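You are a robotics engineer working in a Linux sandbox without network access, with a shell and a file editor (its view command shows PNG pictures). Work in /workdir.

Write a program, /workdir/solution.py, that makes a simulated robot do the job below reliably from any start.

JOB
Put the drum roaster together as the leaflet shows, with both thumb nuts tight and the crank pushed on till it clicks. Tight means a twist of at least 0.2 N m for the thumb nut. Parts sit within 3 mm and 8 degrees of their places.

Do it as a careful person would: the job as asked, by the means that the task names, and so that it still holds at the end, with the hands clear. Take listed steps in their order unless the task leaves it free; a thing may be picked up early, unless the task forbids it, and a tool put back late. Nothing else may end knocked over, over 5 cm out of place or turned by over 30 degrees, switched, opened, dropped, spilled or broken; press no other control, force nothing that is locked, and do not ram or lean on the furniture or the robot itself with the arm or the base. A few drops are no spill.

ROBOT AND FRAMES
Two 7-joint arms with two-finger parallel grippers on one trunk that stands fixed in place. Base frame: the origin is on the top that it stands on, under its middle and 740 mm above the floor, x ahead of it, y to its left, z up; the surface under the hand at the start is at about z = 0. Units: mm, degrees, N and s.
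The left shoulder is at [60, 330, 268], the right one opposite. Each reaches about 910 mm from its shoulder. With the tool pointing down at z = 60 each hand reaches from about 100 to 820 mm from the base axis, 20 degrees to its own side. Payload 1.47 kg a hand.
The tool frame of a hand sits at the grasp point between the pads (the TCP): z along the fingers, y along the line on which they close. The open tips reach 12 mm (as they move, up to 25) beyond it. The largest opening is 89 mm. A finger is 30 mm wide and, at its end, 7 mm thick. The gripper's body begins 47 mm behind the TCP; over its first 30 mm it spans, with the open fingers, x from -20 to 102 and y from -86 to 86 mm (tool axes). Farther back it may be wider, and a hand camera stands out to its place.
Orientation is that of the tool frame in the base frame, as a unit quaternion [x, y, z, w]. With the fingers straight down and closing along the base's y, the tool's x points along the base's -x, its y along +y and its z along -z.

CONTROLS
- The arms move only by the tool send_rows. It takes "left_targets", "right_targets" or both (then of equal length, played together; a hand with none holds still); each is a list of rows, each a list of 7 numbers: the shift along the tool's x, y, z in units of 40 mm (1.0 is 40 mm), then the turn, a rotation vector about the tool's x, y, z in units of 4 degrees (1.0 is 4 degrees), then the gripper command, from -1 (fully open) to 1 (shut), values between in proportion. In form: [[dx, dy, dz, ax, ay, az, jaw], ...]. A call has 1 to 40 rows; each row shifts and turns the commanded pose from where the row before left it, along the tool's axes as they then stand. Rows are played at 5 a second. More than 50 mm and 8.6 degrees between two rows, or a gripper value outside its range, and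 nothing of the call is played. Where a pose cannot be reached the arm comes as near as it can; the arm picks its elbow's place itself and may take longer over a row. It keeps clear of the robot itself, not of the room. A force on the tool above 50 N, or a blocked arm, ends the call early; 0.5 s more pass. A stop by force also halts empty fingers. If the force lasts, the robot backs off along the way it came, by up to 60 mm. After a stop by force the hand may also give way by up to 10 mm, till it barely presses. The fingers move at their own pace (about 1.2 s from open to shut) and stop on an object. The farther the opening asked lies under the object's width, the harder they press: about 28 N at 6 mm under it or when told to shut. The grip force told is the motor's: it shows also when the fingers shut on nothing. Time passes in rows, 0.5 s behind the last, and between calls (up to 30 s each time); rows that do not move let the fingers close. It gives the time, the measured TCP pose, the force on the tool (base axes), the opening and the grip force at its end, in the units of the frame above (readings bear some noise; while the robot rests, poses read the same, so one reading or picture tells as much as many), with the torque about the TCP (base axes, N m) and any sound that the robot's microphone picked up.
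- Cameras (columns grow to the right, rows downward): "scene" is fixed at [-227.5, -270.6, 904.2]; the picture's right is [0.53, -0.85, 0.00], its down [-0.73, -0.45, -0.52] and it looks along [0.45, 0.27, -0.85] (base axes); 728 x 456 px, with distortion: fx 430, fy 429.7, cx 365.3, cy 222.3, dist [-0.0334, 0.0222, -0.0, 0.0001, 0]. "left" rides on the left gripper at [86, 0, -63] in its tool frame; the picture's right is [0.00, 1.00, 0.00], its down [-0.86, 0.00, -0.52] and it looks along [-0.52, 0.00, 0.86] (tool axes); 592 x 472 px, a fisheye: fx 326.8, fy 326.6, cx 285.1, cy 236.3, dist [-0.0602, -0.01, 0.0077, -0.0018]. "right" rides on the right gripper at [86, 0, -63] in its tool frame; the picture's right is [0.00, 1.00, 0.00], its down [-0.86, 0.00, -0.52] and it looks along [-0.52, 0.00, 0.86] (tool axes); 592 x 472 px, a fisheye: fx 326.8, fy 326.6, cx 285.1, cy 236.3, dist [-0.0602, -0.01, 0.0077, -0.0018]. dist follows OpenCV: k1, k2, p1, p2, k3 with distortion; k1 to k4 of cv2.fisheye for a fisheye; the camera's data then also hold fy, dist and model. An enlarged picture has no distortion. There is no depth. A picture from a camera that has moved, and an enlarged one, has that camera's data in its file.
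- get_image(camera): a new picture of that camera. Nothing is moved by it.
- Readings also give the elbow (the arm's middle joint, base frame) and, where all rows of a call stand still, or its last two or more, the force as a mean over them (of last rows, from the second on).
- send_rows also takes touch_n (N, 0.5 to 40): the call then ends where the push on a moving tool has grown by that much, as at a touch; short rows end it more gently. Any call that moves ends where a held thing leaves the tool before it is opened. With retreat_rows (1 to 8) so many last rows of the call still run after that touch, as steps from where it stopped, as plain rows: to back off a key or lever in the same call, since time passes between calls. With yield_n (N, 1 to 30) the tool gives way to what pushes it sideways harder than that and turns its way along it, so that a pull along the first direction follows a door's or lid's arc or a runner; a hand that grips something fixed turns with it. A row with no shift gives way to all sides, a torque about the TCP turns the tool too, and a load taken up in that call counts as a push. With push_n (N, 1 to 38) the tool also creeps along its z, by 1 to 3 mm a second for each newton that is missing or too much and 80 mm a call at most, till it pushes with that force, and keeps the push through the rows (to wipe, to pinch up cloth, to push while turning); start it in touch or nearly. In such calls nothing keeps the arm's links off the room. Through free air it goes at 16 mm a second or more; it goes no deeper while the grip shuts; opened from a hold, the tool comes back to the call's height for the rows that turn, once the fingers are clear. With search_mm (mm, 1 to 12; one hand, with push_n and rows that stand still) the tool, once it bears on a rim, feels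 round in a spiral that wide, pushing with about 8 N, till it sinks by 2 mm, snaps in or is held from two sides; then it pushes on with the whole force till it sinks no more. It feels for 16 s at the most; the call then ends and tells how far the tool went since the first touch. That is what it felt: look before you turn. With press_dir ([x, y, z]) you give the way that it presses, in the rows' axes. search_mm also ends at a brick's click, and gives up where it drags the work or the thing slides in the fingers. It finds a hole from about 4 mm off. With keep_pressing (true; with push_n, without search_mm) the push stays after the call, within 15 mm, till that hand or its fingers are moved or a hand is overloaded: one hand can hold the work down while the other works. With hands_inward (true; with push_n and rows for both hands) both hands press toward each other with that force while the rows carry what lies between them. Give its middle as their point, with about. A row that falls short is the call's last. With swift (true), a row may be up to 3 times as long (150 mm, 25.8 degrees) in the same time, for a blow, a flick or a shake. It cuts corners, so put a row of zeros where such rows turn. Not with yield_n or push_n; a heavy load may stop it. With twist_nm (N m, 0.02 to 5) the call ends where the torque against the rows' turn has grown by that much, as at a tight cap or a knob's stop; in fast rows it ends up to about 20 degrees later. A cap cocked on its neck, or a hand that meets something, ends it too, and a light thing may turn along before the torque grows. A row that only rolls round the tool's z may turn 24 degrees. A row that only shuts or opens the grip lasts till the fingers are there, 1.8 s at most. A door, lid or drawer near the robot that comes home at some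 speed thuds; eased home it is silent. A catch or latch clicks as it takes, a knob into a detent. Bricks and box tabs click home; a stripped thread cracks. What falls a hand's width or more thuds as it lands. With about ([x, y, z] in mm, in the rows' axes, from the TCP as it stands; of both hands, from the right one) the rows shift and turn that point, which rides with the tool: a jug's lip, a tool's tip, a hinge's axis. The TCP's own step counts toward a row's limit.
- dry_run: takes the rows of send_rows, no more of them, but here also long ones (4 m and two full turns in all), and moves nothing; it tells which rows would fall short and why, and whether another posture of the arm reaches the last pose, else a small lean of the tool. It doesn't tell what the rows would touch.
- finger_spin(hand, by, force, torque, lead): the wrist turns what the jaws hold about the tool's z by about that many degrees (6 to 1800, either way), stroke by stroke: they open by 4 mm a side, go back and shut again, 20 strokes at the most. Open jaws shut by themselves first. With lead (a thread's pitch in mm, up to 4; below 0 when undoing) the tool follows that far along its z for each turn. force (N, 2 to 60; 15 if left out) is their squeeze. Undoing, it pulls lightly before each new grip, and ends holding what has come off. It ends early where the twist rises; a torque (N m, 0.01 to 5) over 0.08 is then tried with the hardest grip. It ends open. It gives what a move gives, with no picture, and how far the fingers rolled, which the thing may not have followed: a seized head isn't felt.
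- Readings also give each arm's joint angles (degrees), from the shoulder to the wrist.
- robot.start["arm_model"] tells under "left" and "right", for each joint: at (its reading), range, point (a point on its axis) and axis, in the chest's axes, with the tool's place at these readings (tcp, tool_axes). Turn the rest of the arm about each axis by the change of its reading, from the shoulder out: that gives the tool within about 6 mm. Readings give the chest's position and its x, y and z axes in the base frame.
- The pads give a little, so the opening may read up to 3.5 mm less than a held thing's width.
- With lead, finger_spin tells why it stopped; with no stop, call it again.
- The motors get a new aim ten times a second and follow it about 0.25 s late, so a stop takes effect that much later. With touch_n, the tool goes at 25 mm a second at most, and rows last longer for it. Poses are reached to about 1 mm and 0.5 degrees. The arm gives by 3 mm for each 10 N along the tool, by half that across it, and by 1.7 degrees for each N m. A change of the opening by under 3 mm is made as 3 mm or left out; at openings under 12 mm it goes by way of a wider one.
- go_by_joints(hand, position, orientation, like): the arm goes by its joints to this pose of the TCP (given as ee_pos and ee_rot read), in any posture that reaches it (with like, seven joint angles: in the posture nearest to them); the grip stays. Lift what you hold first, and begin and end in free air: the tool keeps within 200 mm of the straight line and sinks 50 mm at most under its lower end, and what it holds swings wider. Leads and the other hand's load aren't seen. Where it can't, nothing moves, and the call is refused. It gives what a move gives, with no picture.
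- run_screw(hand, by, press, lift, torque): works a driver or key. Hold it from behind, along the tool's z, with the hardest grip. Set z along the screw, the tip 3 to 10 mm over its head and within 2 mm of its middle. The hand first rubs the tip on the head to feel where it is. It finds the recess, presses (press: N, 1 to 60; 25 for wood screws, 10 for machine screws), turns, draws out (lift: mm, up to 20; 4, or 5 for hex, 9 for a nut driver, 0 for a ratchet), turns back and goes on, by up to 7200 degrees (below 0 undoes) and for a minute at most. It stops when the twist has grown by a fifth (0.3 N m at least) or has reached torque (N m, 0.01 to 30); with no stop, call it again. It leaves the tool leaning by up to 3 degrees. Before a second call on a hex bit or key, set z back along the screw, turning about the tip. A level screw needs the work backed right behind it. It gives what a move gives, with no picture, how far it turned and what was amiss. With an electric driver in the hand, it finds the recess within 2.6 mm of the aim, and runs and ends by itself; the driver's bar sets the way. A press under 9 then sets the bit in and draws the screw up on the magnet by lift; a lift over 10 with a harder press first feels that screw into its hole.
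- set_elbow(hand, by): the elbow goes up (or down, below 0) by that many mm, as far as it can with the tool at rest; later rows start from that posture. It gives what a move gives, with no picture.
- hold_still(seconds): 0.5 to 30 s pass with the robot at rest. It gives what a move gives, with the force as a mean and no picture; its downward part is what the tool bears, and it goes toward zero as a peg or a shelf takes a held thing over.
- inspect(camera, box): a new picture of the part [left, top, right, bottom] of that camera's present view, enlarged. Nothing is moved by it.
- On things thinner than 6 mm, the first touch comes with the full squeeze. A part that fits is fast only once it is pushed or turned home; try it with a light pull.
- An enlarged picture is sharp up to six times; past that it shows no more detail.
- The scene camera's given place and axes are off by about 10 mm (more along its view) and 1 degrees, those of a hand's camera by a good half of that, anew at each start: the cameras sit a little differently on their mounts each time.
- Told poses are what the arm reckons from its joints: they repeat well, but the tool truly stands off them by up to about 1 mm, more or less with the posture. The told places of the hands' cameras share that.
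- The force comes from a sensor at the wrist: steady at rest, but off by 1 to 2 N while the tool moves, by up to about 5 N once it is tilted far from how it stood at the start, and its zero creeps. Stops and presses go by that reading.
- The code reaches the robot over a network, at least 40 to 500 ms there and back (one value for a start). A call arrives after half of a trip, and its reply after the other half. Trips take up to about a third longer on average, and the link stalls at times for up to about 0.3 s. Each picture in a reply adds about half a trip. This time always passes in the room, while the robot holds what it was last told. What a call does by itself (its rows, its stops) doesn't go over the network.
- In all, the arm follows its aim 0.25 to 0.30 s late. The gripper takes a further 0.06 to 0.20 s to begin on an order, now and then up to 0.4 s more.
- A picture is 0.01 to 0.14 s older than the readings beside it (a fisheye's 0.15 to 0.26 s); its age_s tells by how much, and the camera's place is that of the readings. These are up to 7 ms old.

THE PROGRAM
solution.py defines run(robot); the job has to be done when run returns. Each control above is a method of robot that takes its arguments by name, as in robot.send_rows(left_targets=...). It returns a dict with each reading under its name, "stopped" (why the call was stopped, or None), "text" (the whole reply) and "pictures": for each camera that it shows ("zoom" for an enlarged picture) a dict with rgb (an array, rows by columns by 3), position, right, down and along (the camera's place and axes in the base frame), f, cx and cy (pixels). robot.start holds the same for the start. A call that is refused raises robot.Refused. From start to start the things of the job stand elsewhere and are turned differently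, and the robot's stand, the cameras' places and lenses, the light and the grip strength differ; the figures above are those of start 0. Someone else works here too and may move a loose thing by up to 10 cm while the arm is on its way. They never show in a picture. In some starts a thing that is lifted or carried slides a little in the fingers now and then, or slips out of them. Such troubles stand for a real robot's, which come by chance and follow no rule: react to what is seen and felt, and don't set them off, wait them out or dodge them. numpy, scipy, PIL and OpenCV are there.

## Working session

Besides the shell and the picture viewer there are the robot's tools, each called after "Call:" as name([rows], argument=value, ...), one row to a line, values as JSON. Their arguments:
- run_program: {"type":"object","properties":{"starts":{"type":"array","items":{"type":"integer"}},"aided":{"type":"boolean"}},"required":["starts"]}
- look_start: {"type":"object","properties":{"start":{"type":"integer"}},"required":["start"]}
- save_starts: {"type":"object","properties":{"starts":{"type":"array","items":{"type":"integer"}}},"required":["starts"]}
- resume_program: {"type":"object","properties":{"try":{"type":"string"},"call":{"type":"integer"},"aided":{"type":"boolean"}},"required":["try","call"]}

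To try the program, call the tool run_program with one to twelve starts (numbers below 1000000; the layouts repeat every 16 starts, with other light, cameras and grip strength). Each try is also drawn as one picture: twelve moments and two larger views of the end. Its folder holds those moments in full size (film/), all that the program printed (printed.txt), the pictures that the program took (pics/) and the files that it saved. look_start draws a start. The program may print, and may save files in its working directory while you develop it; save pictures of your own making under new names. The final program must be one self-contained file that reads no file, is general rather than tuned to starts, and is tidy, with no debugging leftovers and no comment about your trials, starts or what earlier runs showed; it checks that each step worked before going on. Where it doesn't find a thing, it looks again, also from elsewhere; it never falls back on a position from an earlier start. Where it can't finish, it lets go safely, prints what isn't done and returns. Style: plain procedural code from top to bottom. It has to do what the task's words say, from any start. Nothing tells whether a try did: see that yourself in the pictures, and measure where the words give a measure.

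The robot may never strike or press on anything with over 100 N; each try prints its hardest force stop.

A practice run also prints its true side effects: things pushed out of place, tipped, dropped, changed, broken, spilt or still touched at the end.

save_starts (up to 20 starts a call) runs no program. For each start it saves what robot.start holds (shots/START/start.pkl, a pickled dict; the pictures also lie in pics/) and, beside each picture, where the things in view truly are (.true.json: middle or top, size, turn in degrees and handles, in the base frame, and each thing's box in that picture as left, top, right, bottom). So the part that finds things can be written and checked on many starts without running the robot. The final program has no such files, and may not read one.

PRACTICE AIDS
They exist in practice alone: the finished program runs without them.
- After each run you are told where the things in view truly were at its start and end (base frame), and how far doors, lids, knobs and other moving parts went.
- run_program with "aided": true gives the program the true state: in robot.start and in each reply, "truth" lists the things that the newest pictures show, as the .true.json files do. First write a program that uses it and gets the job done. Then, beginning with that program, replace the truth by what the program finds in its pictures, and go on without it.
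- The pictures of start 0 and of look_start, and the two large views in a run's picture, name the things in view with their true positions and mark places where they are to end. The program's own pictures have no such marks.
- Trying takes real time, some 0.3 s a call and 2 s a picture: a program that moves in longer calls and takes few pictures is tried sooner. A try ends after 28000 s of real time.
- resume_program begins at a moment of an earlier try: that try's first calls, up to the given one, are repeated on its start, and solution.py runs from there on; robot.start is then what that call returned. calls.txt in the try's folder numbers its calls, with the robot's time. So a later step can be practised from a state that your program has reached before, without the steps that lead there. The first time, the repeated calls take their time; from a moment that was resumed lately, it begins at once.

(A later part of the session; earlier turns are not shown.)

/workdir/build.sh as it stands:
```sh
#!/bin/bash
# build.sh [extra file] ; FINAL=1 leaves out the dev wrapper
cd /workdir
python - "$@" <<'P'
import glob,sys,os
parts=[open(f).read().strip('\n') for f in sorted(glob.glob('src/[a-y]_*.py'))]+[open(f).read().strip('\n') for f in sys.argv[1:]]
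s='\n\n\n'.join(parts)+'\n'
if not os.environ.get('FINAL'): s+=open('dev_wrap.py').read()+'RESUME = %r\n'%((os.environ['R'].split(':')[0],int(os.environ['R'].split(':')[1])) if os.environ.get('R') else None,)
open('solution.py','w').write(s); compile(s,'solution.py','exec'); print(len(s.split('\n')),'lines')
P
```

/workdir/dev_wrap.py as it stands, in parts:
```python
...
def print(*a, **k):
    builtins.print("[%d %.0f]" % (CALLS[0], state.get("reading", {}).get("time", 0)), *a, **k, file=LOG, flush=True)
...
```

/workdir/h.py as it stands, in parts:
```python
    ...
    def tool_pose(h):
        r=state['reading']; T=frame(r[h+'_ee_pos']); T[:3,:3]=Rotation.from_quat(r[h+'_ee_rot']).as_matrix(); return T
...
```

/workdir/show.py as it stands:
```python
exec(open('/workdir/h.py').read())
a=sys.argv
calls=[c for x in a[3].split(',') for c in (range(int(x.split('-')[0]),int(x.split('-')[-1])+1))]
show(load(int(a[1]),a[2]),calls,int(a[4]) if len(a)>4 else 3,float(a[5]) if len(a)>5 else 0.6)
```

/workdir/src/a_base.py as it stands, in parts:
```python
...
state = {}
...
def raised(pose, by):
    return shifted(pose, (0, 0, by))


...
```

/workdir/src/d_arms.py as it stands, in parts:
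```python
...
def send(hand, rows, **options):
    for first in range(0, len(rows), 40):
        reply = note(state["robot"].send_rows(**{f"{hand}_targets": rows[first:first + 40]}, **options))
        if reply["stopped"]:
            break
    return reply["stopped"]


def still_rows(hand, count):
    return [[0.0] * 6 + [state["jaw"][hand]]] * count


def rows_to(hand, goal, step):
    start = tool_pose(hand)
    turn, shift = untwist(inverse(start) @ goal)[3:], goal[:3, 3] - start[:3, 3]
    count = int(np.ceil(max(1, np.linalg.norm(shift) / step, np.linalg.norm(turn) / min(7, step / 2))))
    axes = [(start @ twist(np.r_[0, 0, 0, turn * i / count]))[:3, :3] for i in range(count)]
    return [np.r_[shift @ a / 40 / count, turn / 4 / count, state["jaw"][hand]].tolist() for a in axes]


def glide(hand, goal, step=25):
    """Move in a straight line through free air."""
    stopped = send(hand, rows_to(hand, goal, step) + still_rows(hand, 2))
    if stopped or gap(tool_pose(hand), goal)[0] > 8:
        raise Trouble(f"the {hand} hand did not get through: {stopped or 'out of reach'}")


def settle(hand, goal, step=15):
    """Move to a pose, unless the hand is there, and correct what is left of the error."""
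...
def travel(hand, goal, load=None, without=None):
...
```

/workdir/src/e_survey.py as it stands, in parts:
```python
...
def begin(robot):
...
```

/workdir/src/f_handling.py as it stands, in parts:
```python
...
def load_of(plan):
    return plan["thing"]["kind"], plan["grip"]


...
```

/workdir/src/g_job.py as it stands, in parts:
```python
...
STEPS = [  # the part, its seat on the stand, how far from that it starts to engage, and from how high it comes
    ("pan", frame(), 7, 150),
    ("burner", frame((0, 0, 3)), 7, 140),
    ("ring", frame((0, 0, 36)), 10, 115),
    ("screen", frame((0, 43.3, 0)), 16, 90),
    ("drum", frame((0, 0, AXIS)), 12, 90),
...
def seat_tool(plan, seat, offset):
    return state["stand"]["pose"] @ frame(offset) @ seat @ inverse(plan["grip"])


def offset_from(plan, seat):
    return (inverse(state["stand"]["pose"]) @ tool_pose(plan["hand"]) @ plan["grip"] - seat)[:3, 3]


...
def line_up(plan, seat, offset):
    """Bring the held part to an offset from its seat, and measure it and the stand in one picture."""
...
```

```bash
cd /workdir && awk '/drum (left|right)/{f=1} f' runs/010_start8/log.txt | grep -v '^left_\|^right_\|^chest\|go_b' | cut -c1-330 | head -150
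```

```text
[179 276] drum right 22 13 False
[182 280]    . send l 2  [329.0, 598.6, 398.2] F [0.2, 0.7, 0.5] T [-0.1, 0.03, 0.0] w 8.0  
[183 281]    . send r 3  [427.0, -428.3, 397.7] F [0.4, -0.4, 0.3] T [0.07, 0.06, 0.0] w 34.0  
[185 284]    . send r 2  [326.9, -195.2, 140.9] F [0.5, -0.6, 0.5] T [0.09, 0.07, 0.0] w 34.0  
[186 285]   sight drum [ 0.43  0.52  0.38  0.    0.13 -0.03] 0.6
[187 285]    . send r 10 {'touch_n': 6} [326.8, -194.5, 95.6] F [0.4, -0.7, 0.3] T [0.11, 0.06, 0.0] w 34.0  
[188 288]   sight drum [ 0.38 -0.12  0.21 -0.    0.08  0.02] 0.57
[189 288]    . send r 6 {'touch_n': 6} [328.6, -193.6, 70.8] F [0.3, -0.6, 0.5] T [0.09, 0.05, 0.01] w 34.0  
[190 290]    . send r 6  [322.1, -195.3, 71.8] F [1.1, -0.2, 0.6] T [0.06, 0.09, -0.01] w 34.0  
[191 292]    . send r 3  [322.1, -195.2, 71.8] F [0.6, 0.3, 0.4] T [0.08, 0.09, -0.06] w 22.0  
[192 294]    . send r 4  [322.3, -195.2, 79.9] F [0.2, -0.5, -3.8] T [0.07, -0.22, 0.0] w 22.0  
[193 295]    . send r 7  [322.5, -195.5, 141.8] F [0.4, -0.5, -3.6] T [0.07, -0.2, 0.0] w 22.0  
[194 297]   grip drum [-2.36  0.06  0.11 -0.    0.24  0.3 ] 0.68
[194 297] SNAP
[198 303]    . send r 2  [327.6, -54.9, 235.1] F [0.4, -0.6, -3.8] T [-0.17, 0.09, 0.01] w 22.0  
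[199 304]   grip drum [ 0.64  0.05  0.26 -0.    0.57 -0.06] 0.69
[199 304]   stand [ 0.31  0.26  0.1  -0.   -0.    0.05] 0.63
[200 304]    . send r 6  [327.6, -55.6, 179.8] F [0.4, -0.7, -3.9] T [-0.15, 0.09, 0.0] w 22.0  
[201 306]   grip drum [-0.56 -0.16  0.1   0.   -0.08 -0.04] 0.75
[201 306]   stand [ 0.28  0.46  0.14 -0.   -0.    0.07] 0.64
[202 306]    . send r 4  [327.7, -55.1, 161.4] F [0.3, -0.8, -3.7] T [-0.15, 0.07, 0.01] w 22.0  
[203 307]    . send r 3  [328.5, -54.6, 161.1] F [0.3, -0.7, -3.7] T [-0.17, 0.07, 0.01] w 22.0  
[204 308]    . send r 3  [327.4, -55.5, 161.2] F [0.5, -0.5, -3.8] T [-0.18, 0.11, 0.01] w 22.0  
[205 310]    . send r 9 {'touch_n': 3} [327.7, -55.3, 153.1] F [0.4, -0.5, -3.5] T [-0.18, 0.08, 0.0] w 22.0  
[205 312]   a False [-0.   -0.09  7.03]
[206 312]    . send r 4  [327.7, -53.5, 153.3] F [0.2, -0.4, -3.6] T [-0.19, 0.05, 0.0] w 22.0  
[207 314]    . send r 12 {'touch_n': 4} [327.8, -53.5, 150.6] F [0.6, 0.3, -2.3] T [-0.18, 0.05, 0.02] w 22.0   stopped in row 7 (right hand): touch
[207 315]   b True [-1.8  -0.12  4.53]
[208 315]    . send r 4  [328.0, -54.9, 150.7] F [0.4, 0.1, -2.5] T [-0.17, 0.05, 0.02] w 22.0  
[208 317]   seated [-0.42  0.18  4.63]
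[209 317]    . send r 3  [328.0, -54.9, 150.7] F [0.4, -0.5, 0.3] T [0.09, 0.07, 0.0] w 27.2  
[210 318]    . send r 8  [327.7, -56.3, 241.0] F [0.2, -0.4, 0.3] T [0.07, 0.04, 0.0] w 27.2  
[211 320]   inspect drum [-0.88 -0.81 -0.78  0.    0.06  0.01] 0.62
[211 320] SNAP
[211 320] cap left 54 11 False
[213 324]    . send r 2  [427.3, -429.0, 397.8] F [0.5, -0.4, 0.3] T [0.07, 0.09, 0.0] w 27.2  
[214 325]    . send l 3  [328.9, 598.6, 398.1] F [0.2, 0.6, 0.2] T [-0.09, 0.03, 0.0] w 66.0  
[218 333]    . send l 2  [139.5, 87.9, 94.4] F [0.1, 0.5, 0.5] T [-0.08, 0.01, 0.0] w 66.0  
[219 334]   sight cap [-2.23  0.03 -0.15  0.   -0.01  0.41] 0.72
[220 334]    . send l 11 {'touch_n': 6} [143.0, 88.0, 49.4] F [0.4, 0.8, 0.3] T [-0.12, 0.05, 0.0] w 66.0  
[221 337]   sight cap [ 0.53  0.37 -0.    0.   -0.06 -0.11] 0.74
[222 337]    . send l 7 {'touch_n': 6} [142.1, 87.7, 23.6] F [0.3, 0.7, 0.4] T [-0.1, 0.03, 0.0] w 66.0  
[223 339]    . send l 3  [142.2, 87.6, 23.7] F [0.5, 0.8, 0.9] T [-0.1, 0.06, -0.01] w 54.0  
[224 341]    . send l 4  [142.2, 88.0, 32.1] F [0.3, 0.2, -0.8] T [-0.03, 0.03, -0.01] w 54.0  
[225 342]    . send l 7  [141.5, 87.1, 93.2] F [0.4, 0.6, -0.6] T [-0.08, 0.05, 0.0] w 54.0  
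[226 344]   grip cap [-1.17 -0.15  0.37 -0.    0.07 -0.09] 0.79
[226 344] SNAP
[229 352]    . send l 2  [338.6, 96.1, 219.5] F [0.4, 0.3, -0.5] T [-0.05, 0.06, 0.0] w 54.0  
[230 352]   grip cap [-0.39  0.02 -0.16 -0.07 -0.64 -0.08] 0.76
[230 352]   stand [-0.52  1.17  0.63 -0.   -0.   -0.01] 0.54
[231 352]    . send l 4  [338.9, 97.5, 191.8] F [0.1, 0.5, -0.4] T [-0.08, 0.01, 0.0] w 54.0  
[232 354]   grip cap [ 0.01 -0.21  0.5  -0.02 -0.21 -0.1 ] 0.8
[232 354]   stand [-0.6   0.97  0.46 -0.   -0.   -0.04] 0.55
[233 354]    . send l 3  [338.6, 96.5, 182.4] F [0.5, 0.5, -0.3] T [-0.07, 0.06, 0.0] w 54.0  
[234 356]    . send l 20 {'touch_n': 5} [338.6, 96.3, 162.6] F [0.3, -0.2, 0.8] T [-0.1, 0.0, -0.01] w 54.0   stopped in row 13 (left hand): touch
[234 359]   seated [ 0.9  -0.5  11.76]
[235 359]    . send l 3  [338.3, 97.2, 162.8] F [0.4, 0.6, 0.3] T [-0.08, 0.05, 0.0] w 58.5  
[236 360]    . send l 7  [338.7, 96.2, 232.9] F [0.1, 0.5, 0.4] T [-0.08, 0.02, 0.0] w 58.8  
[237 362]   inspect cap [-0.95 -0.16 -1.65 -0.71 -0.06 -0.47] 0.74
[237 362] SNAP
[237 362] cap left 54 7 True
[238 362]    . send l 3  [338.6, 96.2, 232.7] F [0.1, 0.4, 0.5] T [-0.06, 0.01, 0.0] w 65.5  
[241 369]    . send l 2  [204.5, 225.2, 91.4] F [0.4, 0.4, 0.5] T [-0.07, 0.04, 0.01] w 65.5  
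[242 370]   sight cap [-1.81 -1.46 -0.07 -0.01 -0.06 -0.33] 0.54
[243 370]    . send l 10 {'touch_n': 6} [204.0, 243.7, 51.3] F [0.1, 0.2, 0.6] T [-0.05, 0.01, -0.01] w 65.5  
[244 373]   sight cap [-0.3   0.07 -0.2  -0.02 -0.05  0.12] 0.73
[245 373]    . send l 7 {'touch_n': 6} [203.3, 253.3, 27.5] F [0.3, 0.3, 0.4] T [-0.05, 0.04, 0.0] w 65.5  
[246 375]    . send l 3  [203.1, 253.3, 27.6] F [0.1, 0.3, 0.5] T [-0.06, 0.0, -0.01] w 54.0  
[247 376]    . send l 4  [203.5, 252.4, 35.7] F [0.3, 0.5, -0.6] T [-0.06, 0.03, 0.0] w 54.0  
[248 378]    . send l 7  [206.2, 224.5, 91.8] F [0.2, 0.7, -0.5] T [-0.1, 0.04, 0.0] w 54.0  
[249 380]   grip cap [-0.72 -0.11  0.06 -0.03  0.32 -0.25] 0.77
[251 381]    . send l 2  [327.5, 259.4, 91.5] F [0.1, 0.5, -0.2] T [-0.1, 0.01, -0.01] w 54.0  
[252 382]   grip cap [ 0.54  0.01 -0.27 -0.03 -0.13 -0.12] 0.78
[253 382]    . send l 15 {'touch_n': 6} [324.2, 288.2, 32.6] F [0.3, 0.5, -0.6] T [-0.08, 0.03, 0.01] w 54.0  
[254 386]    . send l 14 {'touch_n': 3} [324.5, 287.9, 27.2] F [0.1, 0.6, 1.1] T [-0.09, 0.06, -0.01] w 54.0   stopped in row 8 (left hand): touch
[255 388]    . send l 3  [324.5, 287.9, 27.2] F [0.4, 0.3, 0.8] T [-0.08, 0.04, 0.01] w 58.8  
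[256 389]    . send l 7  [327.4, 258.6, 90.7] F [0.0, 0.2, 0.2] T [-0.03, -0.01, -0.02] w 58.8  
[256 391] cap left 54 13 False
[257 391]    . send l 3  [327.4, 258.7, 90.7] F [0.1, 0.2, 0.4] T [-0.05, 0.0, -0.02] w 65.5  
[259 398]    . send l 2  [324.9, 287.1, 93.4] F [0.1, 0.4, 0.3] T [-0.06, 0.01, 0.0] w 65.5  
[260 399]   sight cap [-2.05 -0.5  -0.04 -0.01 -0.02  0.04] 0.69
[261 399]    . send l 11 {'touch_n': 6} [323.8, 289.4, 48.6] F [-0.1, 0.4, 0.7] T [-0.06, -0.02, 0.0] w 65.5  
[262 402]   sight cap [-0.25 -0.21 -0.1  -0.01 -0.06  0.04] 0.75
[263 402]    . send l 7 {'touch_n': 6} [323.1, 290.3, 23.1] F [0.1, 0.3, 0.6] T [-0.04, 0.0, 0.01] w 65.5  
[264 404]    . send l 3  [322.9, 290.3, 23.2] F [-0.4, 0.2, 0.9] T [-0.04, -0.03, 0.0] w 54.0  
[265 406]    . send l 4  [323.5, 289.5, 31.3] F [-0.3, 0.3, -0.3] T [-0.05, -0.06, 0.0] w 54.0  
[266 407]    . send l 7  [322.7, 290.6, 93.2] F [0.1, 0.3, -0.5] T [-0.06, 0.0, 0.0] w 54.0  
[267 409]   grip cap [-0.44  0.43 -0.07 -0.05  0.25  0.04] 0.77
[267 409] SNAP
[270 414]    . send l 2  [328.1, -74.0, 219.6] F [0.0, 0.6, -0.4] T [-0.09, -0.01, 0.0] w 54.0  
[271 415]   grip cap [ 0.33 -0.   -0.16 -0.03  0.24 -0.03] 0.76
[271 415]   stand [ 0.67 -0.2  -0.33 -0.    0.   -0.02] 0.71
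[272 415]    . send l 4  [326.8, -74.1, 190.8] F [0.0, 0.3, -0.4] T [-0.04, -0.01, 0.0] w 54.0  
[273 417]   grip cap [ 0.28 -0.1  -0.09 -0.    0.   -0.18] 0.74
[273 417]   stand [ 0.62 -0.05 -0.33 -0.    0.   -0.  ] 0.67
[274 417]    . send l 3  [327.5, -73.8, 180.5] F [0.1, 0.3, -0.6] T [-0.05, 0.0, 0.0] w 54.0  
[275 418]    . send l 20 {'touch_n': 5} [327.7, -73.4, 174.6] F [-0.3, 1.2, -0.3] T [-0.05, -0.02, 0.02] w 54.0   stopped in row 5 (left hand): touch
[275 420]   seated [-0.46  0.23 25.2 ]
[276 420]    . send l 3  [327.0, -73.5, 175.6] F [0.2, 0.1, 0.5] T [-0.03, 0.01, 0.0] w 58.5  
[277 421]    . send l 7  [327.5, -74.2, 245.4] F [0.1, 0.6, 0.4] T [-0.09, 0.0, 0.0] w 58.5  
[278 423]   inspect cap [-1.04 -1.93  1.69 -0.93  0.22 -0.52] 0.34
[278 423] SNAP
[278 423] nut left 25 13 False
[279 423]    . send l 3  [327.5, -74.2, 245.2] F [-0.3, 0.4, 0.7] T [-0.05, -0.05, 0.0] w 36.5  
[282 431]    . send l 2  [350.2, 221.7, 97.9] F [0.1, 0.3, 0.4] T [-0.05, 0.01, -0.01] w 36.5  
[283 432]   sight nut [ 1.91 -1.07  0.03  0.01  0.01 -0.  ] 0.81
[284 432]    . send l 11 {'touch_n': 6} [350.7, 219.6, 52.5] F [-0.1, 0.4, 0.8] T [-0.07, -0.04, 0.0] w 36.5  
[285 435]   sight nut [ 0.05 -0.13  0.17  0.03  0.01 -0.  ] 0.81
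[286 435]    . send l 6 {'touch_n': 6} [351.0, 218.8, 28.1] F [0.1, 0.4, 0.5] T [-0.06, 0.0, 0.0] w 36.5  
[287 437]    . send l 3  [351.0, 218.8, 28.2] F [0.2, 0.4, 0.7] T [-0.09, -0.01, 0.0] w 26.0  
[288 439]    . send l 5  [350.7, 218.7, 36.6] F [-0.1, 0.4, -0.2] T [-0.06, -0.03, 0.0] w 26.0  
[289 440]    . send l 7  [351.4, 218.9, 98.2] F [0.0, 0.4, 0.0] T [-0.06, -0.01, 0.0] w 26.0  
[290 442]   grip nut [ 0.03  0.41  0.01 -0.07 -0.29 -0.01] 0.78
[290 442] SNAP
[293 450]    . send l 2  [355.5, 95.1, 227.8] F [-0.1, 0.5, 0.1] T [-0.08, -0.03, 0.0] w 26.0  
[294 450]   grip nut [-0.75 -0.58 -0.45 -0.05 -0.55  0.01] 0.83
[294 450]   stand [ 0.68  0.38  0.2  -0.    0.   -0.01] 0.46
[295 450]    . send l 5  [355.9, 94.7, 194.8] F [0.2, 0.4, 0.3] T [-0.06, 0.01, 0.0] w 26.0  
[296 452]   grip nut [ 0.16 -0.13  0.07  0.02  0.02  0.01] 0.82
[296 452]   stand [-0.31  1.18  0.06 -0.   -0.    0.02] 0.7
[297 452]    . send l 3  [357.5, 94.9, 185.3] F [0.1, 0.5, -0.1] T [-0.09, 0.01, 0.0] w 26.0  
[298 454]    . send l 13 {'touch_n': 5} [357.2, 94.7, 173.5] F [0.0, 0.1, 0.6] T [-0.07, 0.0, -0.01] w 26.0   stopped in row 8 (left hand): touch
[298 456]   seated [0.64 0.07 5.67]
[299 456]    . fing l 0 {'by': 1800, 'lead': 1.0, 'torque': 0.3} [357.5, 94.5, 171.5] F [0.1, 0.4, 0.4] T [-0.07, -0.01, -0.01] w 38.8 [  43  -13   -4  141   -2   52 -164]  fingers rolled: 1190.0 strokes: 7
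[299 522]   spun [0.94 1.49 3.68] time: 521.9
fingers rolled: 1190.0
strokes: 7
[301 522]    . fing l 0 {'by': 1800, 'lead': 1.0, 'torque': 0.3} [357.5, 95.0, 168.1] F [-0.1, 0.4, 0.7] T [-0.07, -0.02, 0.0] w 38.8 [  39  -13   -1  141    0   52 -156]  fingers rolled: 890.0 strokes: 6
[301 584]   spun [0.69 1.45 0.29] time: 584.5
fingers rolled: 890.0
strokes: 6
[303 584]    . send l 3  [357.5, 95.0, 168.1] F [0.0, 0.4, 0.2] T [-0.08, -0.02, 0.0] w 30.0  
[304 586]    . send l 7  [358.0, 95.6, 228.8] F [-0.2, 0.3, 0.2] T [-0.05, -0.06, 0.0] w 30.0  
[305 588]   inspect nut [-0.4   0.32 -0.7   0.04  0.27  0.  ] 0.81
[305 588] SNAP
[305 588] nut right 25 8 False
[308 594]    . send l 2  [329.0, 598.6, 398.2] F [0.0, 0.2, 0.2] T [-0.03, -0.03, 0.0] w 30.0  
[309 595]    . send r 3  [427.4, -428.6, 397.7] F [0.3, -0.5, 0.4] T [0.07, 0.06, -0.01] w 37.2  
[313 601]    . send r 2  [328.0, 175.7, 98.0] F [0.2, -0.6, 0.5] T [0.09, 0.05, 0.0] w 37.2  
[314 602]   sight nut [-0.27  3.57 -0.05  0.02  0.01  0.  ] 0.82
[315 602]    . send r 11 {'touch_n': 6} [327.0, 172.6, 52.6] F [0.1, -0.6, 0.5] T [0.08, 0.04, -0.01] w 37.2  
[316 605]   sight nut [-0.27  0.18  0.12  0.03 -0.01 -0.  ] 0.76
[317 605]    . send r 6 {'touch_n': 6} [328.4, 171.9, 28.3] F [0.2, -0.7, 0.6] T [0.1, 0.05, -0.01] w 37.2  
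[318 607]    . send r 3  [328.4, 171.9, 28.4] F [0.1, -0.5, 0.6] T [0.08, 0.04, -0.01] w 24.8  
[319 608]    . send r 4  [328.5, 172.0, 36.9] F [0.1, -0.6, -0.1] T [0.08, 0.03, -0.01] w 24.8  
[320 610]    . send r 7  [328.7, 171.6, 97.9] F [0.0, -0.6, 0.1] T [0.09, 0.02, -0.02] w 24.8  
[321 612]   grip nut [ 0.23 -0.52 -0.1  -0.01 -0.66 -0.01] 0.88
[321 612] SNAP
[324 617]    . send r 2  [343.3, -75.2, 228.0] F [-0.1, -0.7, 0.0] T [0.11, 0.01, -0.01] w 24.8  
[325 618]   grip nut [ 0.37  0.59  0.48 -0.    0.09  0.02] 0.83
```

View /workdir/runs/010_start8/film.png

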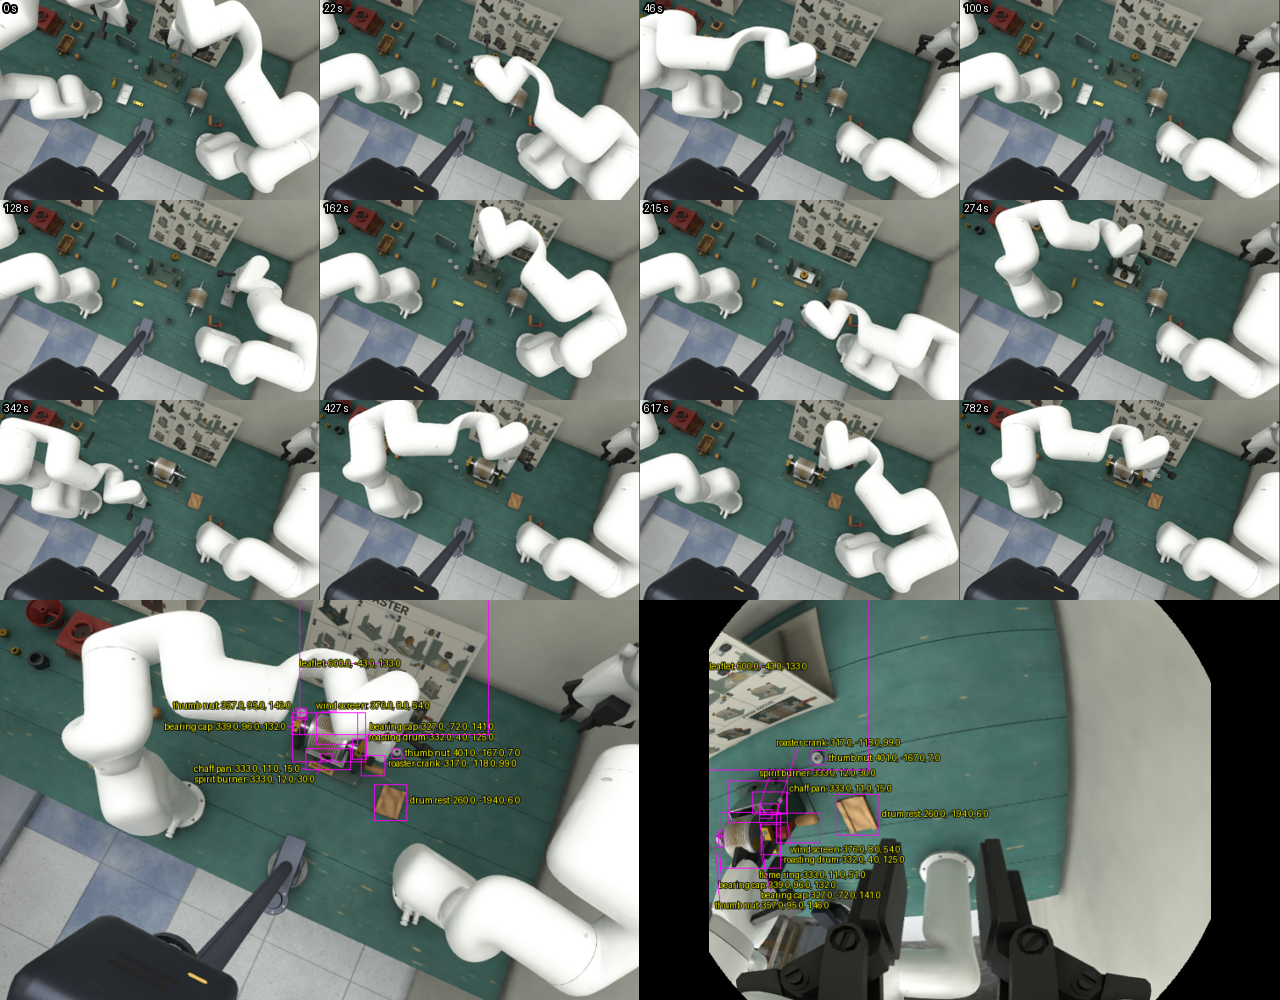

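```bash
cd /workdir && awk '/^\[326/{f=1} f' runs/010_start8/log.txt | grep -v '^left_\|^right_\|^chest\|go_b\|^fingers\|^strokes' | cut -c1-330 | grep -v 'send . [23] ' | head -80; echo; awk '/drum (left|right)/{f=1} f' runs/010_start11/log.txt | grep  'seated\|fing \| a \| b \|inspect\|grip drum' | grep -v '^left\|^right' | cut -c1-330; python show.py 10 8 188,194,201,211,232,237,273,278,296,300,305,378-386 4 0.55
```

```text
[326 618]    . send r 5  [344.3, -74.4, 194.2] F [0.1, -0.7, 0.1] T [0.11, 0.04, -0.01] w 24.8  
[327 620]   grip nut [-0.26 -0.06 -0.21 -0.06 -0.   -0.01] 0.93
[327 620]   stand [-0.31  0.68 -0.05 -0.    0.    0.01] 0.5
[330 623]    . send r 13 {'touch_n': 5} [345.1, -74.5, 181.2] F [0.1, -0.4, 1.3] T [0.1, 0.02, -0.01] w 24.8   stopped in row 5 (right hand): touch
[330 624]   seated [-0.25  0.47 13.14]
[331 624]    . fing r 0 {'by': 1800, 'lead': 1.0, 'torque': 0.3} [346.4, -75.8, 178.9] F [-0.1, -0.8, 0.4] T [0.12, 0.01, -0.01] w 0.0 [ 33 -13   8 139   1  54 -25]  heard: thud fingers rolled: 740.0 strokes: 5 stopped: the grip shut on nothing
[331 688]   spun [ 0.21  2.2  10.84] time: 687.9
heard: thud
stopped: the grip shut on nothing
[334 690]    . send r 7  [346.1, -75.2, 239.7] F [0.2, -0.9, 0.2] T [0.14, 0.04, -0.01] w 30.0  
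[335 692]   inspect nut [-2.82  1.07  0.35  2.    0.78 -0.  ] 0.24
[335 692] SNAP
[335 692] crank left 21 3 True
[343 708]   sight crank [ 2.46 -1.15  0.01 -1.17 -2.51  0.71] 0.79
[344 708]    . send l 10 {'touch_n': 6} [218.4, -290.2, 46.1] F [-0.3, -0.1, 1.2] T [0.06, -0.2, -0.06] w 32.8  
[345 711]   sight crank [-0.34  0.12 -0.21  0.26  0.44  0.03] 0.81
[346 711]    . send l 7 {'touch_n': 6} [200.1, -295.2, 29.6] F [-0.4, 0.0, 1.1] T [0.06, -0.2, -0.05] w 32.8  
[348 715]    . send l 4  [200.3, -295.1, 37.9] F [-0.1, -0.1, 0.6] T [0.07, -0.17, -0.07] w 21.5  
[349 716]    . send l 7  [253.4, -278.8, 74.6] F [-0.2, -0.2, 0.4] T [0.06, -0.15, -0.08] w 21.5  
[350 719]   grip crank [-0.68 -0.13 -0.18  0.2   0.33 -0.05] 0.69
[355 726]   grip crank [ 0.41  0.48  0.11  0.    0.19 -0.2 ] 0.71
[356 726]    . send l 15 {'touch_n': 6} [412.2, 233.3, 35.4] F [-0.1, 0.2, 0.5] T [0.1, -0.09, -0.01] w 21.5  
[357 730]    . send l 15 {'touch_n': 3} [412.0, 233.5, 30.7] F [-0.3, 0.5, 1.3] T [0.08, -0.1, 0.02] w 21.5   stopped in row 8 (left hand): touch
[359 734]    . send l 7  [440.0, 282.8, 72.4] F [-0.2, 0.0, 0.9] T [0.09, -0.11, 0.0] w 26.0  
[359 736] crank left 22 15 False
[364 745]   sight crank [-0.3   0.9  -0.52 -1.35 -1.56 -0.18] 0.73
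[365 745]    . send l 11 {'touch_n': 6} [445.7, 188.2, 53.5] F [-0.6, 0.4, 0.7] T [-0.07, -0.1, 0.0] w 34.0  
[366 748]   sight crank [ 0.06 -0.31 -0.22  0.17 -0.12 -0.08] 0.76
[367 748]    . send l 7 {'touch_n': 6} [447.2, 188.9, 28.4] F [-0.1, 0.4, 0.9] T [-0.07, -0.03, -0.01] w 34.0  
[369 752]    . send l 4  [447.6, 189.3, 36.0] F [-0.2, 0.8, 0.0] T [-0.14, -0.07, -0.02] w 21.5  
[370 754]    . send l 7  [443.4, 186.0, 98.9] F [-0.2, 0.6, 0.2] T [-0.11, -0.06, -0.02] w 21.5  
[371 756]   grip crank [ 0.01 -0.17 -0.42 -0.15 -0.41 -0.29] 0.8
[371 756] SNAP
[376 762]   grip crank [ 0.41  0.17  1.11 -0.16  0.27 -0.15] 0.73
[376 762]   stand [ 0.68 -0.63 -0.38 -0.   -0.   -0.01] 0.6
[377 762]    . send l 6  [322.0, -144.0, 142.3] F [-0.1, 0.6, 0.5] T [-0.09, -0.02, -0.01] w 21.5  
[378 764]   grip crank [-0.06 -0.05 -0.29 -0.09 -0.07 -0.08] 0.72
[378 764]   stand [ 0.76 -0.23 -0.29 -0.   -0.   -0.01] 0.57
[380 766]    . send l 23 {'touch_n': 5} [324.1, -113.8, 142.5] F [-0.6, -3.4, -1.5] T [-0.14, 0.0, 0.07] w 21.5  
[380 771]   a False [-0.45 -0.22 -0.29]
[382 771]    . send l 33 {'touch_n': 35} [323.5, -109.8, 144.3] F [1.4, -1.6, -3.6] T [-0.1, -0.06, -0.02] w 21.5   heard: snap stopped in row 31 (left hand): touch
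[382 778]   b True [-3.81 -0.48  0.75]
[382 778] time: 777.9
left joints allow a turn about the tool's z of: [140.0, -220.0]
heard: snap
stopped in row 31 (left hand): the force on the tool changed by as much as was asked; the commanded pose now lies on the row's line, as far along as the tool got
[385 780]    . send l 6  [321.6, -107.7, 196.1] F [-0.2, 0.7, 0.6] T [-0.11, -0.05, -0.02] w 27.2  
[386 782]   inspect crank [-1.14 -0.9  -0.02  0.81  0.26  0.06] 0.36
[386 782] SNAP

[219 395]   grip drum [-2.86 -0.16 -0.56  0.    0.27  0.24] 0.75
[224 402]   grip drum [ 0.33  0.13  0.39 -0.    0.19 -0.1 ] 0.67
[226 405]   grip drum [ 0.19 -0.15 -0.01  0.   -0.15 -0.05] 0.75
[228 410]   a False [ 0.13 -0.85  7.98]
[230 413]   b True [-1.16  0.26  5.47]
[231 414]   seated [ 0.6  -0.47  5.19]
[234 419]   inspect drum [-0.   -0.65 -0.2  -0.    0.05  0.07] 0.66
[255 457]   seated [ 0.94  0.15 -1.37]
[258 460]   inspect cap [-0.47  0.03 -1.   -0.57  0.15  0.27] 0.76
[302 543]   seated [-0.05  0.89 25.96]
[305 546]   inspect cap [-1.16  0.36 -0.48  0.23  0.43  0.82] 0.2
[328 589]   seated [0.26 0.15 5.77]
[329 589]    . fing l 0 {'by': 1800, 'lead': 1.0, 'torque': 0.3} [382.9, 0.9, 169.0] F [-0.1, 0.2, -0.5] T [-0.03, -0.03, -0.01] w 39.2 [  22    2   24  125   -1   52 -148]  fingers rolled: 1190.0 strokes: 7
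[331 654]    . fing l 0 {'by': 1800, 'lead': 1.0, 'torque': 0.3} [382.7, 0.7, 166.3] F [-0.1, 0.1, -0.5] T [-0.01, -0.01, -0.02] w 39.2 [  20    3   26  124    0   53 -148]  fingers rolled: 900.0 strokes: 6
[335 721]   inspect nut [-0.13 -0.39 -0.3  -0.05  0.14  0.  ] 0.8
[359 763]   seated [-0.97  0.15  5.16]
[360 763]    . fing r 0 {'by': 1800, 'lead': 1.0, 'torque': 0.3} [400.8, -167.6, 170.1] F [-0.7, 0.2, -0.3] T [-0.03, -0.12, 0.04] w 37.3 [  1 -14  24 141   6  53 155]  fingers rolled: 950.0 strokes: 6
[362 826]    . fing r 0 {'by': 1800, 'lead': 1.0, 'torque': 0.3} [401.1, -168.1, 166.5] F [-0.3, 0.1, -0.3] T [-0.01, -0.07, 0.02] w 37.3 [ -3 -14  28 140   8  53 153]  fingers rolled: 900.0 strokes: 6
[366 892]   inspect nut [ 0.14  0.37 -0.25  0.18  0.15 -0.  ] 0.82
[384 925]   a True [ 0.43  0.35 -0.81]
[386 931]   b True [-2.38  0.34 -1.37]
[390 935]   inspect crank [-1.47 -0.03 -0.8   0.14 -0.11 -0.37] 0.32
```

View /workdir/v/a.png

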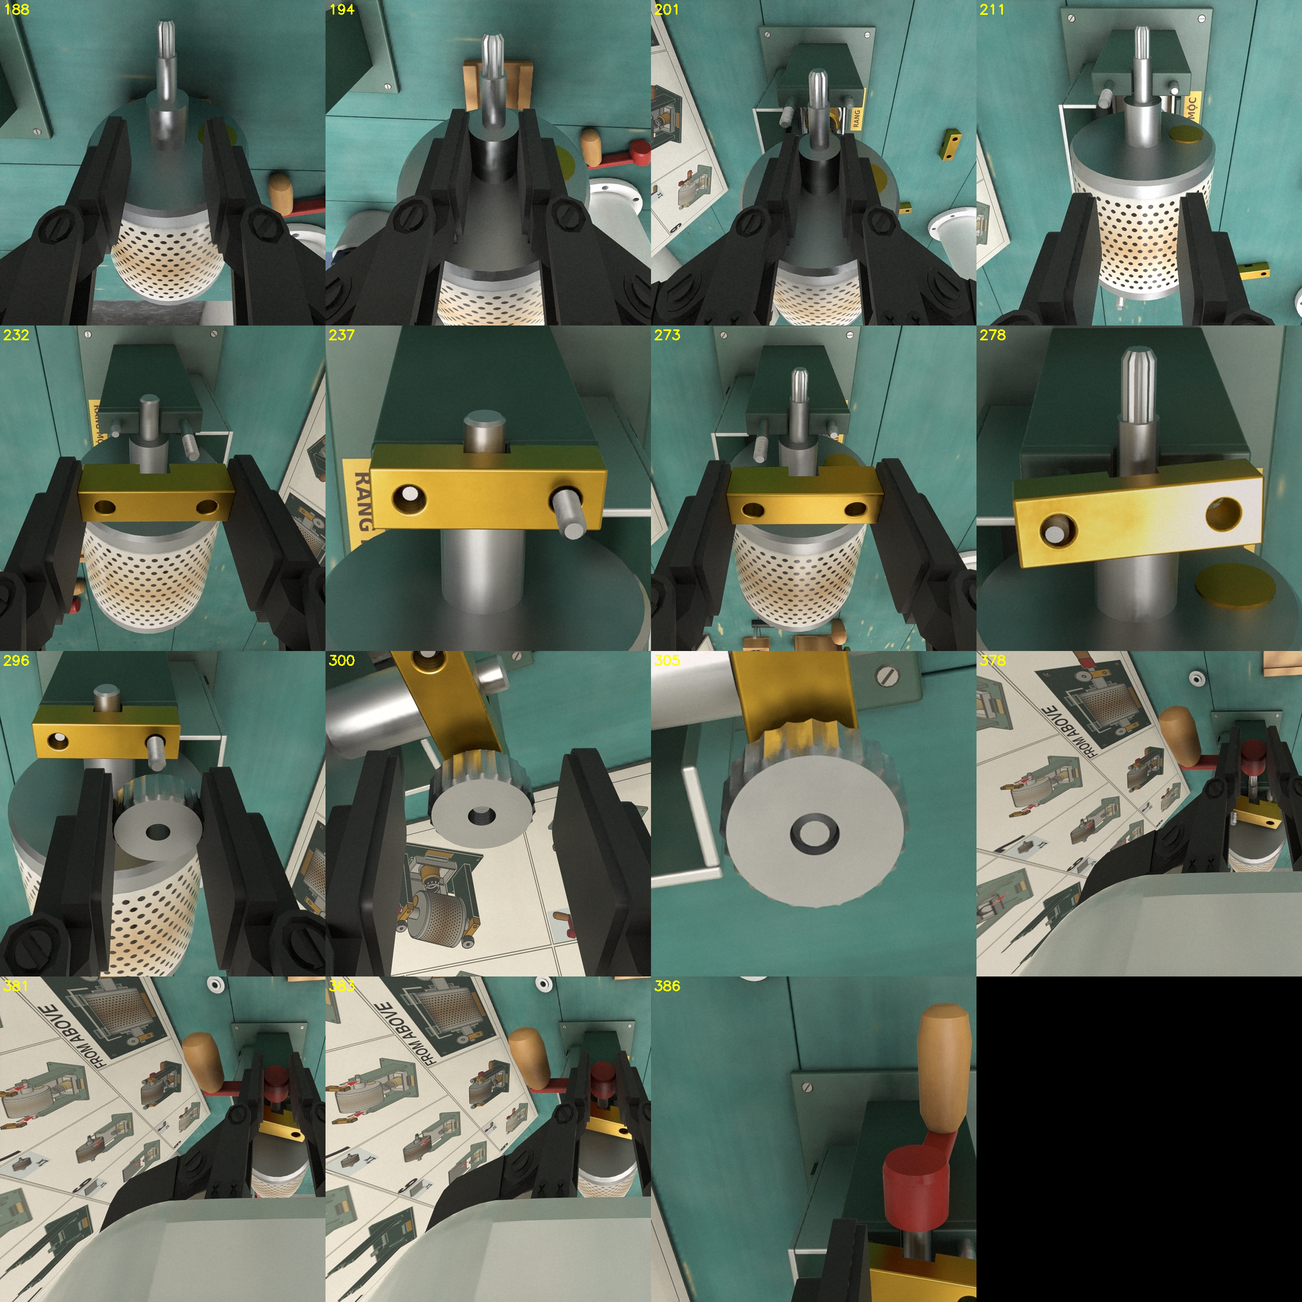

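```bash
cd /workdir && grep -n 'heard' runs/010_start11/log.txt | cut -c1-250; cat > x2.py <<'E'
def run(robot):
    begin(robot)
    kind, seat, entry, height = STEPS[6]
    plan = state["held"]; hand = plan["hand"]
    state["stand"]["pose"] = state["stand"][hand]
    travel(hand, seat_tool(plan, seat, (0, 0, height)), load_of(plan), plan["thing"])
    for mode, dx, dy in (("f", 0, 0), ("f", 1, 0), ("f", -1, 0), ("f", 0, 1), ("f", 0, -1), ("y", 0, 1.2), ("y", 1.2, 0), ("s", 2.5, 0), ("s", 0, -2.5)):
        line_up(plan, seat, (0, 0, entry + 12))
        settle(hand, seat_tool(plan, seat, (dx, dy, entry + 3)))
        print("TRY", mode, dx, dy, offset_from(plan, seat))
        rows = rows_to(hand, raised(tool_pose(hand), -entry - 8), 2) + still_rows(hand, 1)
        if mode == "y":
            send(hand, rows, touch_n=12, yield_n=2)
        else:
            send(hand, rows, touch_n=12)
        print("  ->", offset_from(plan, seat))
        if offset_from(plan, seat)[2] > 2:
            send(hand, still_rows(hand, 3), push_n=10, search_mm=3)
            print("  search ->", offset_from(plan, seat))
        glide(hand, raised(tool_pose(hand), entry + 12 - offset_from(plan, seat)[2]), 4)
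E
R=010_start8:267 ./build.sh x2.py
```

```text
355:[303 543]    . send r 3  [383.2, -172.5, 176.6] F [-0.4, 0.1, -0.4] T [0.0, -0.08, 0.02] w 58.3   heard: thud
543:[386 925]    . send r 33 {'touch_n': 35} [387.3, -206.1, 142.3] F [-0.1, 0.2, -3.1] T [-0.13, -0.1, -0.07] w 21.6   heard: snap stopped in row 26 (right hand): touch
565:heard: snap
1422 lines
```

Call:
resume_program(try="010_start8", call=267)

```text
start 8: the program ran to its end; ended at 565 s after 55 calls; force stops 0; side effects: roaster cap1 is still touched; picture: runs/011_start8/film.png
truly, at the start (base frame, mm): chaff pan middle [163.0, 174.0, 9.0], turned 1.0 degrees; spirit burner middle [459.0, -10.0, 21.0], turned 58.0 degrees; flame ring middle [106.0, -97.0, 9.0], turned 78.0 degrees; wind screen middle [423.0, 266.0, 48.0], turned -101.0 degrees; roasting drum middle [269.0, -193.0, 52.0], turned -91.0 degrees; bearing cap middle [141.0, 88.0, 7.0], turned 180.0 degrees; bearing cap middle [202.0, 254.0, 7.0], turned -84.0 degrees; thumb nut middle [328.0, 173.0, 7.0], turned -128.0 degrees; thumb nut middle [350.0, 218.0, 7.0], turned 162.0 degrees; roaster crank middle [193.0, -326.0, 11.0], turned 106.0 degrees; leaflet middle [600.0, -43.0, 133.0], turned -95.0 degrees; drum rest middle [260.0, -193.0, 6.0], turned -91.0 degrees
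truly, at the end (base frame, mm): chaff pan middle [333.0, 11.0, 15.0], turned -94.0 degrees; spirit burner middle [333.0, 12.0, 30.0], turned 84.0 degrees; flame ring middle [333.0, 11.0, 51.0], turned -75.0 degrees; wind screen middle [376.0, 8.0, 54.0], turned -94.0 degrees; roasting drum middle [332.0, 3.0, 125.0], turned 176.0 degrees; bearing cap middle [339.0, 96.0, 132.0], turned 85.0 degrees; bearing cap middle [326.0, -73.0, 174.0], turned -95.0 degrees; thumb nut middle [328.0, 173.0, 7.0], turned -128.0 degrees; thumb nut middle [350.0, 218.0, 7.0], turned 162.0 degrees; roaster crank middle [193.0, -326.0, 11.0], turned 106.0 degrees; drum rest middle [260.0, -194.0, 6.0], turned -91.0 degrees; leaflet middle [600.0, -43.0, 133.0], turned -95.0 degrees
```

```bash
cd /workdir && cut -c1-400 runs/011_start8/log.txt | grep -v 'send . [23]  '
```

```text
[268 409]    . go_b l 0  [322.8, 290.9, 269.6] F [0.5, 0.5, -0.4] T [-0.06, 0.07, 0.0] w 54.0 [ 11 -43  -2 146  -1  77 -73] [ 10 -43  -1 146  -1  77 -73]
[269 412]    . go_b l 0  [328.4, -72.8, 219.4] F [-0.1, 0.5, -0.3] T [-0.07, -0.03, 0.0] w 54.0 [ 50   3   6 114  -1  62 -36] [ 57   3   0 114   0  62 -37]
[271 416]    . send l 5  [327.3, -73.5, 190.3] F [0.0, 0.3, -0.3] T [-0.05, -0.01, 0.01] w 54.0  
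[272 418]   grip cap [-0.14 -0.16  0.05  0.01 -0.04 -0.11] 0.74
[272 418]   stand [ 0.57  0.   -0.31 -0.    0.    0.  ] 0.68
[274 420] TRY f 0 0 [ 0.12  0.38 31.39]
[275 420]    . send l 20 {'touch_n': 12} [328.2, -75.0, 175.6] F [-0.1, 0.1, 0.6] T [-0.09, -0.03, -0.01] w 54.0   stopped in row 9 (left hand): touch
[275 422]   -> [ 0.6   0.94 25.89]
[276 422]    . send l 3 {'push_n': 10, 'search_mm': 3} [327.8, -72.4, 147.6] F [-0.6, 0.9, 1.3] T [-0.07, -0.1, 0.01] w 54.0   the left tool went since the first touch: [-0.5, 3.2, -28.1] stopped in row 3 (left hand): it sank and bears again, or is held from two sides; the commanded pose is now the measured one
[276 430]   search -> [-1.86  0.14 -2.11]
[277 430]    . send l 13  [327.8, -72.0, 190.4] F [-0.2, 0.4, -0.4] T [-0.06, -0.04, 0.01] w 54.0  
[278 433]   grip cap [ 0.53 -0.04 -0.15 -0.   -0.1  -0.04] 0.72
[278 433]   stand [ 0.68 -0.04 -0.47 -0.    0.   -0.  ] 0.67
[279 435] TRY f 1 0 [ 1.4  -0.06 31.3 ]
[280 435]    . send l 20 {'touch_n': 12} [327.7, -75.5, 175.4] F [0.1, 0.0, 0.7] T [-0.07, -0.01, 0.0] w 54.0   stopped in row 9 (left hand): touch
[280 437]   -> [ 1.47  0.62 26.  ]
[281 437]    . send l 3 {'push_n': 10, 'search_mm': 3} [327.0, -72.3, 147.6] F [0.0, 0.9, 0.7] T [-0.08, -0.03, 0.01] w 54.0   the left tool went since the first touch: [-1.1, 3.7, -28.0] stopped in row 3 (left hand): it sank and bears again, or is held from two sides; the commanded pose is now the measured one
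[281 445]   search -> [-1.71 -0.59 -1.8 ]
[282 445]    . send l 13  [326.9, -72.7, 189.6] F [-0.1, 0.5, -0.8] T [-0.07, -0.02, 0.0] w 54.0  
[283 448]   grip cap [-0.1  -0.03 -0.34  0.05 -0.09 -0.21] 0.72
[283 448]   stand [ 0.57 -0.15 -0.44 -0.    0.    0.  ] 0.67
[286 452] TRY f -1 0 [-1.49 -0.16 31.81]
[287 452]    . send l 20 {'touch_n': 12} [327.2, -72.6, 160.5] F [-0.2, 0.4, -0.5] T [-0.07, -0.05, 0.0] w 54.0   stopped in row 15 (left hand): touch
[287 456]   -> [-1.42 -0.15 11.41]
[288 456]    . send l 3 {'push_n': 10, 'search_mm': 3} [327.3, -72.0, 146.7] F [5.6, 1.9, 7.8] T [-0.1, 0.17, -0.08] w 54.0   the left tool went since the first touch: [-0.5, 0.5, -0.8]
[288 474]   search -> [-1.69 -0.22 -2.38]
[289 474]    . send l 13  [322.5, -71.4, 184.7] F [-0.2, 0.4, -0.7] T [-0.06, -0.03, -0.01] w 54.0  
[291 478]   grip cap [ 0.1  -0.01 -0.59  0.03 -0.91 -0.03] 0.74
[291 478]   stand [ 0.66 -0.05 -0.35 -0.    0.    0.01] 0.64
[292 479] TRY f 0 1 [-0.2   0.84 31.31]
[293 479]    . send l 20 {'touch_n': 12} [328.9, -74.8, 174.4] F [0.0, -0.2, 1.3] T [-0.05, -0.02, -0.01] w 54.0   stopped in row 8 (left hand): touch
[293 482]   -> [ 1.02  1.79 25.81]
[294 482]    . send l 3 {'push_n': 10, 'search_mm': 3} [327.9, -72.3, 146.5] F [0.1, 0.6, 0.9] T [-0.08, -0.02, 0.0] w 54.0   the left tool went since the first touch: [-1.5, 3.1, -28.0] stopped in row 3 (left hand): it sank and bears again, or is held from two sides; the commanded pose is now the measured one
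[294 490]   search -> [-1.44  0.2  -2.08]
[295 490]    . send l 13  [327.9, -72.6, 189.6] F [0.1, 0.3, -0.6] T [-0.06, -0.01, 0.0] w 54.0  
[296 493]   grip cap [ 0.06  0.06 -0.28  0.05  0.01 -0.23] 0.72
[296 493]   stand [ 0.7   0.06  0.26 -0.   -0.   -0.01] 0.65
[298 495] TRY f 0 -1 [ 0.27 -1.26 30.97]
[299 495]    . send l 20 {'touch_n': 12} [326.8, -74.2, 174.2] F [-0.1, -0.1, 0.8] T [-0.06, -0.04, 0.0] w 54.0   stopped in row 9 (left hand): touch
[299 498]   -> [ 0.56 -0.48 25.27]
[300 498]    . send l 3 {'push_n': 10, 'search_mm': 3} [327.3, -70.8, 155.3] F [0.5, 0.1, 1.3] T [-0.08, 0.05, 0.01] w 54.0   the left tool went since the first touch: [-0.2, 4.0, -19.0] stopped in row 3 (left hand): it sank and bears again, or is held from two sides; the commanded pose is now the measured one
[300 505]   search -> [-2.85 -0.65  6.38]
[301 505]    . send l 11  [327.3, -71.2, 189.7] F [0.2, 0.1, -0.7] T [-0.01, 0.01, 0.0] w 54.0  
[302 508]   grip cap [ 0.31 -0.2   0.13  0.05 -0.29 -0.1 ] 0.74
[302 508]   stand [ 0.93  0.1  -0.48 -0.   -0.   -0.  ] 0.65
[303 509] TRY y 0 1.2 [ 0.24  1.24 31.79]
[304 509]    . send l 20 {'touch_n': 12, 'yield_n': 2} [328.6, -74.0, 173.9] F [-0.2, 0.8, 1.1] T [-0.05, -0.01, 0.0] w 54.0   stopped in row 8 (left hand): touch
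[304 512]   -> [ 0.5   1.46 25.6 ]
[305 512]    . send l 3 {'push_n': 10, 'search_mm': 3} [328.2, -71.7, 146.3] F [0.3, -0.5, 0.4] T [-0.06, -0.36, 0.15] w 54.0   the left tool went since the first touch: [-0.3, 3.0, -27.7] stopped in row 3 (left hand): it sank and bears again, or is held from two sides; the commanded pose is now the measured one
[305 519]   search -> [-1.7   0.31 -2.  ]
[306 519]    . send l 13  [327.7, -71.3, 189.4] F [0.1, 0.1, -0.7] T [-0.02, 0.0, 0.0] w 54.0  
[307 522]   grip cap [-0.15  0.13 -0.6   0.   -0.17  0.06] 0.72
[307 522]   stand [ 0.8  -0.19 -0.11 -0.   -0.   -0.  ] 0.64
[308 524] TRY y 1.2 0 [ 0.97 -0.73 31.31]
[309 524]    . send l 20 {'touch_n': 12, 'yield_n': 2} [327.6, -75.6, 174.0] F [-0.3, 0.5, 0.7] T [-0.03, -0.02, 0.01] w 54.0   stopped in row 8 (left hand): touch
[309 526]   -> [ 2.19  0.63 25.92]
[310 526]    . send l 3 {'push_n': 10, 'search_mm': 3} [328.0, -71.0, 159.6] F [-0.6, 0.7, 0.9] T [-0.04, -0.03, 0.0] w 54.0   the left tool went since the first touch: [-0.1, 5.3, -14.3] stopped in row 3 (left hand): it sank and bears again, or is held from two sides; the commanded pose is now the measured one
[310 533]   search -> [-2.27  0.98 11.52]
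[311 533]    . send l 10  [328.1, -71.1, 188.7] F [0.4, 0.5, -0.9] T [-0.07, 0.04, -0.01] w 54.0  
[312 536]   grip cap [ 0.25  0.08 -0.22  0.08  0.21 -0.18] 0.74
[312 536]   stand [ 0.7  -0.11 -0.22 -0.   -0.   -0.01] 0.67
[314 538] TRY s 2.5 0 [ 2.41  0.05 31.65]
[315 538]    . send l 20 {'touch_n': 12} [328.0, -76.1, 174.0] F [-0.4, 0.6, 1.0] T [-0.07, -0.02, -0.01] w 54.0   stopped in row 9 (left hand): touch
[315 541]   -> [ 2.75  0.68 26.24]
[316 541]    . send l 3 {'push_n': 10, 'search_mm': 3} [328.1, -71.0, 159.6] F [-0.8, 0.9, 1.2] T [-0.04, -0.02, 0.0] w 54.0   the left tool went since the first touch: [0.4, 5.1, -14.2] stopped in row 3 (left hand): it sank and bears again, or is held from two sides; the commanded pose is now the measured one
[316 548]   search -> [-2.26  0.69 11.84]
[317 548]    . send l 10  [327.9, -71.5, 188.3] F [-0.1, 0.6, -0.5] T [-0.09, -0.02, -0.01] w 54.0  
[318 550]   grip cap [ 0.09  0.06  0.04  0.1   0.32 -0.19] 0.75
[318 550]   stand [ 0.84 -0.3  -0.31 -0.   -0.   -0.01] 0.64
[319 552] TRY s 0 -2.5 [-0.01 -2.19 31.3 ]
[320 552]    . send l 20 {'touch_n': 12} [325.3, -73.9, 173.5] F [-0.2, 0.1, 0.7] T [-0.07, -0.05, -0.01] w 54.0   stopped in row 8 (left hand): touch
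[320 554]   -> [ 0.77 -1.82 25.8 ]
[321 554]    . send l 3 {'push_n': 10, 'search_mm': 3} [327.0, -70.8, 154.9] F [0.1, 0.1, 1.5] T [-0.05, -0.04, 0.02] w 54.0   the left tool went since the first touch: [1.2, 3.2, -18.8] stopped in row 3 (left hand): it sank and bears again, or is held from two sides; the commanded pose is now the measured one
[321 562]   search -> [-2.56 -0.52  7.2 ]
[322 562]    . send l 11  [327.0, -71.2, 187.8] F [0.1, 0.4, -0.4] T [-0.06, 0.0, -0.01] w 54.0  
[322 565] SNAP
```

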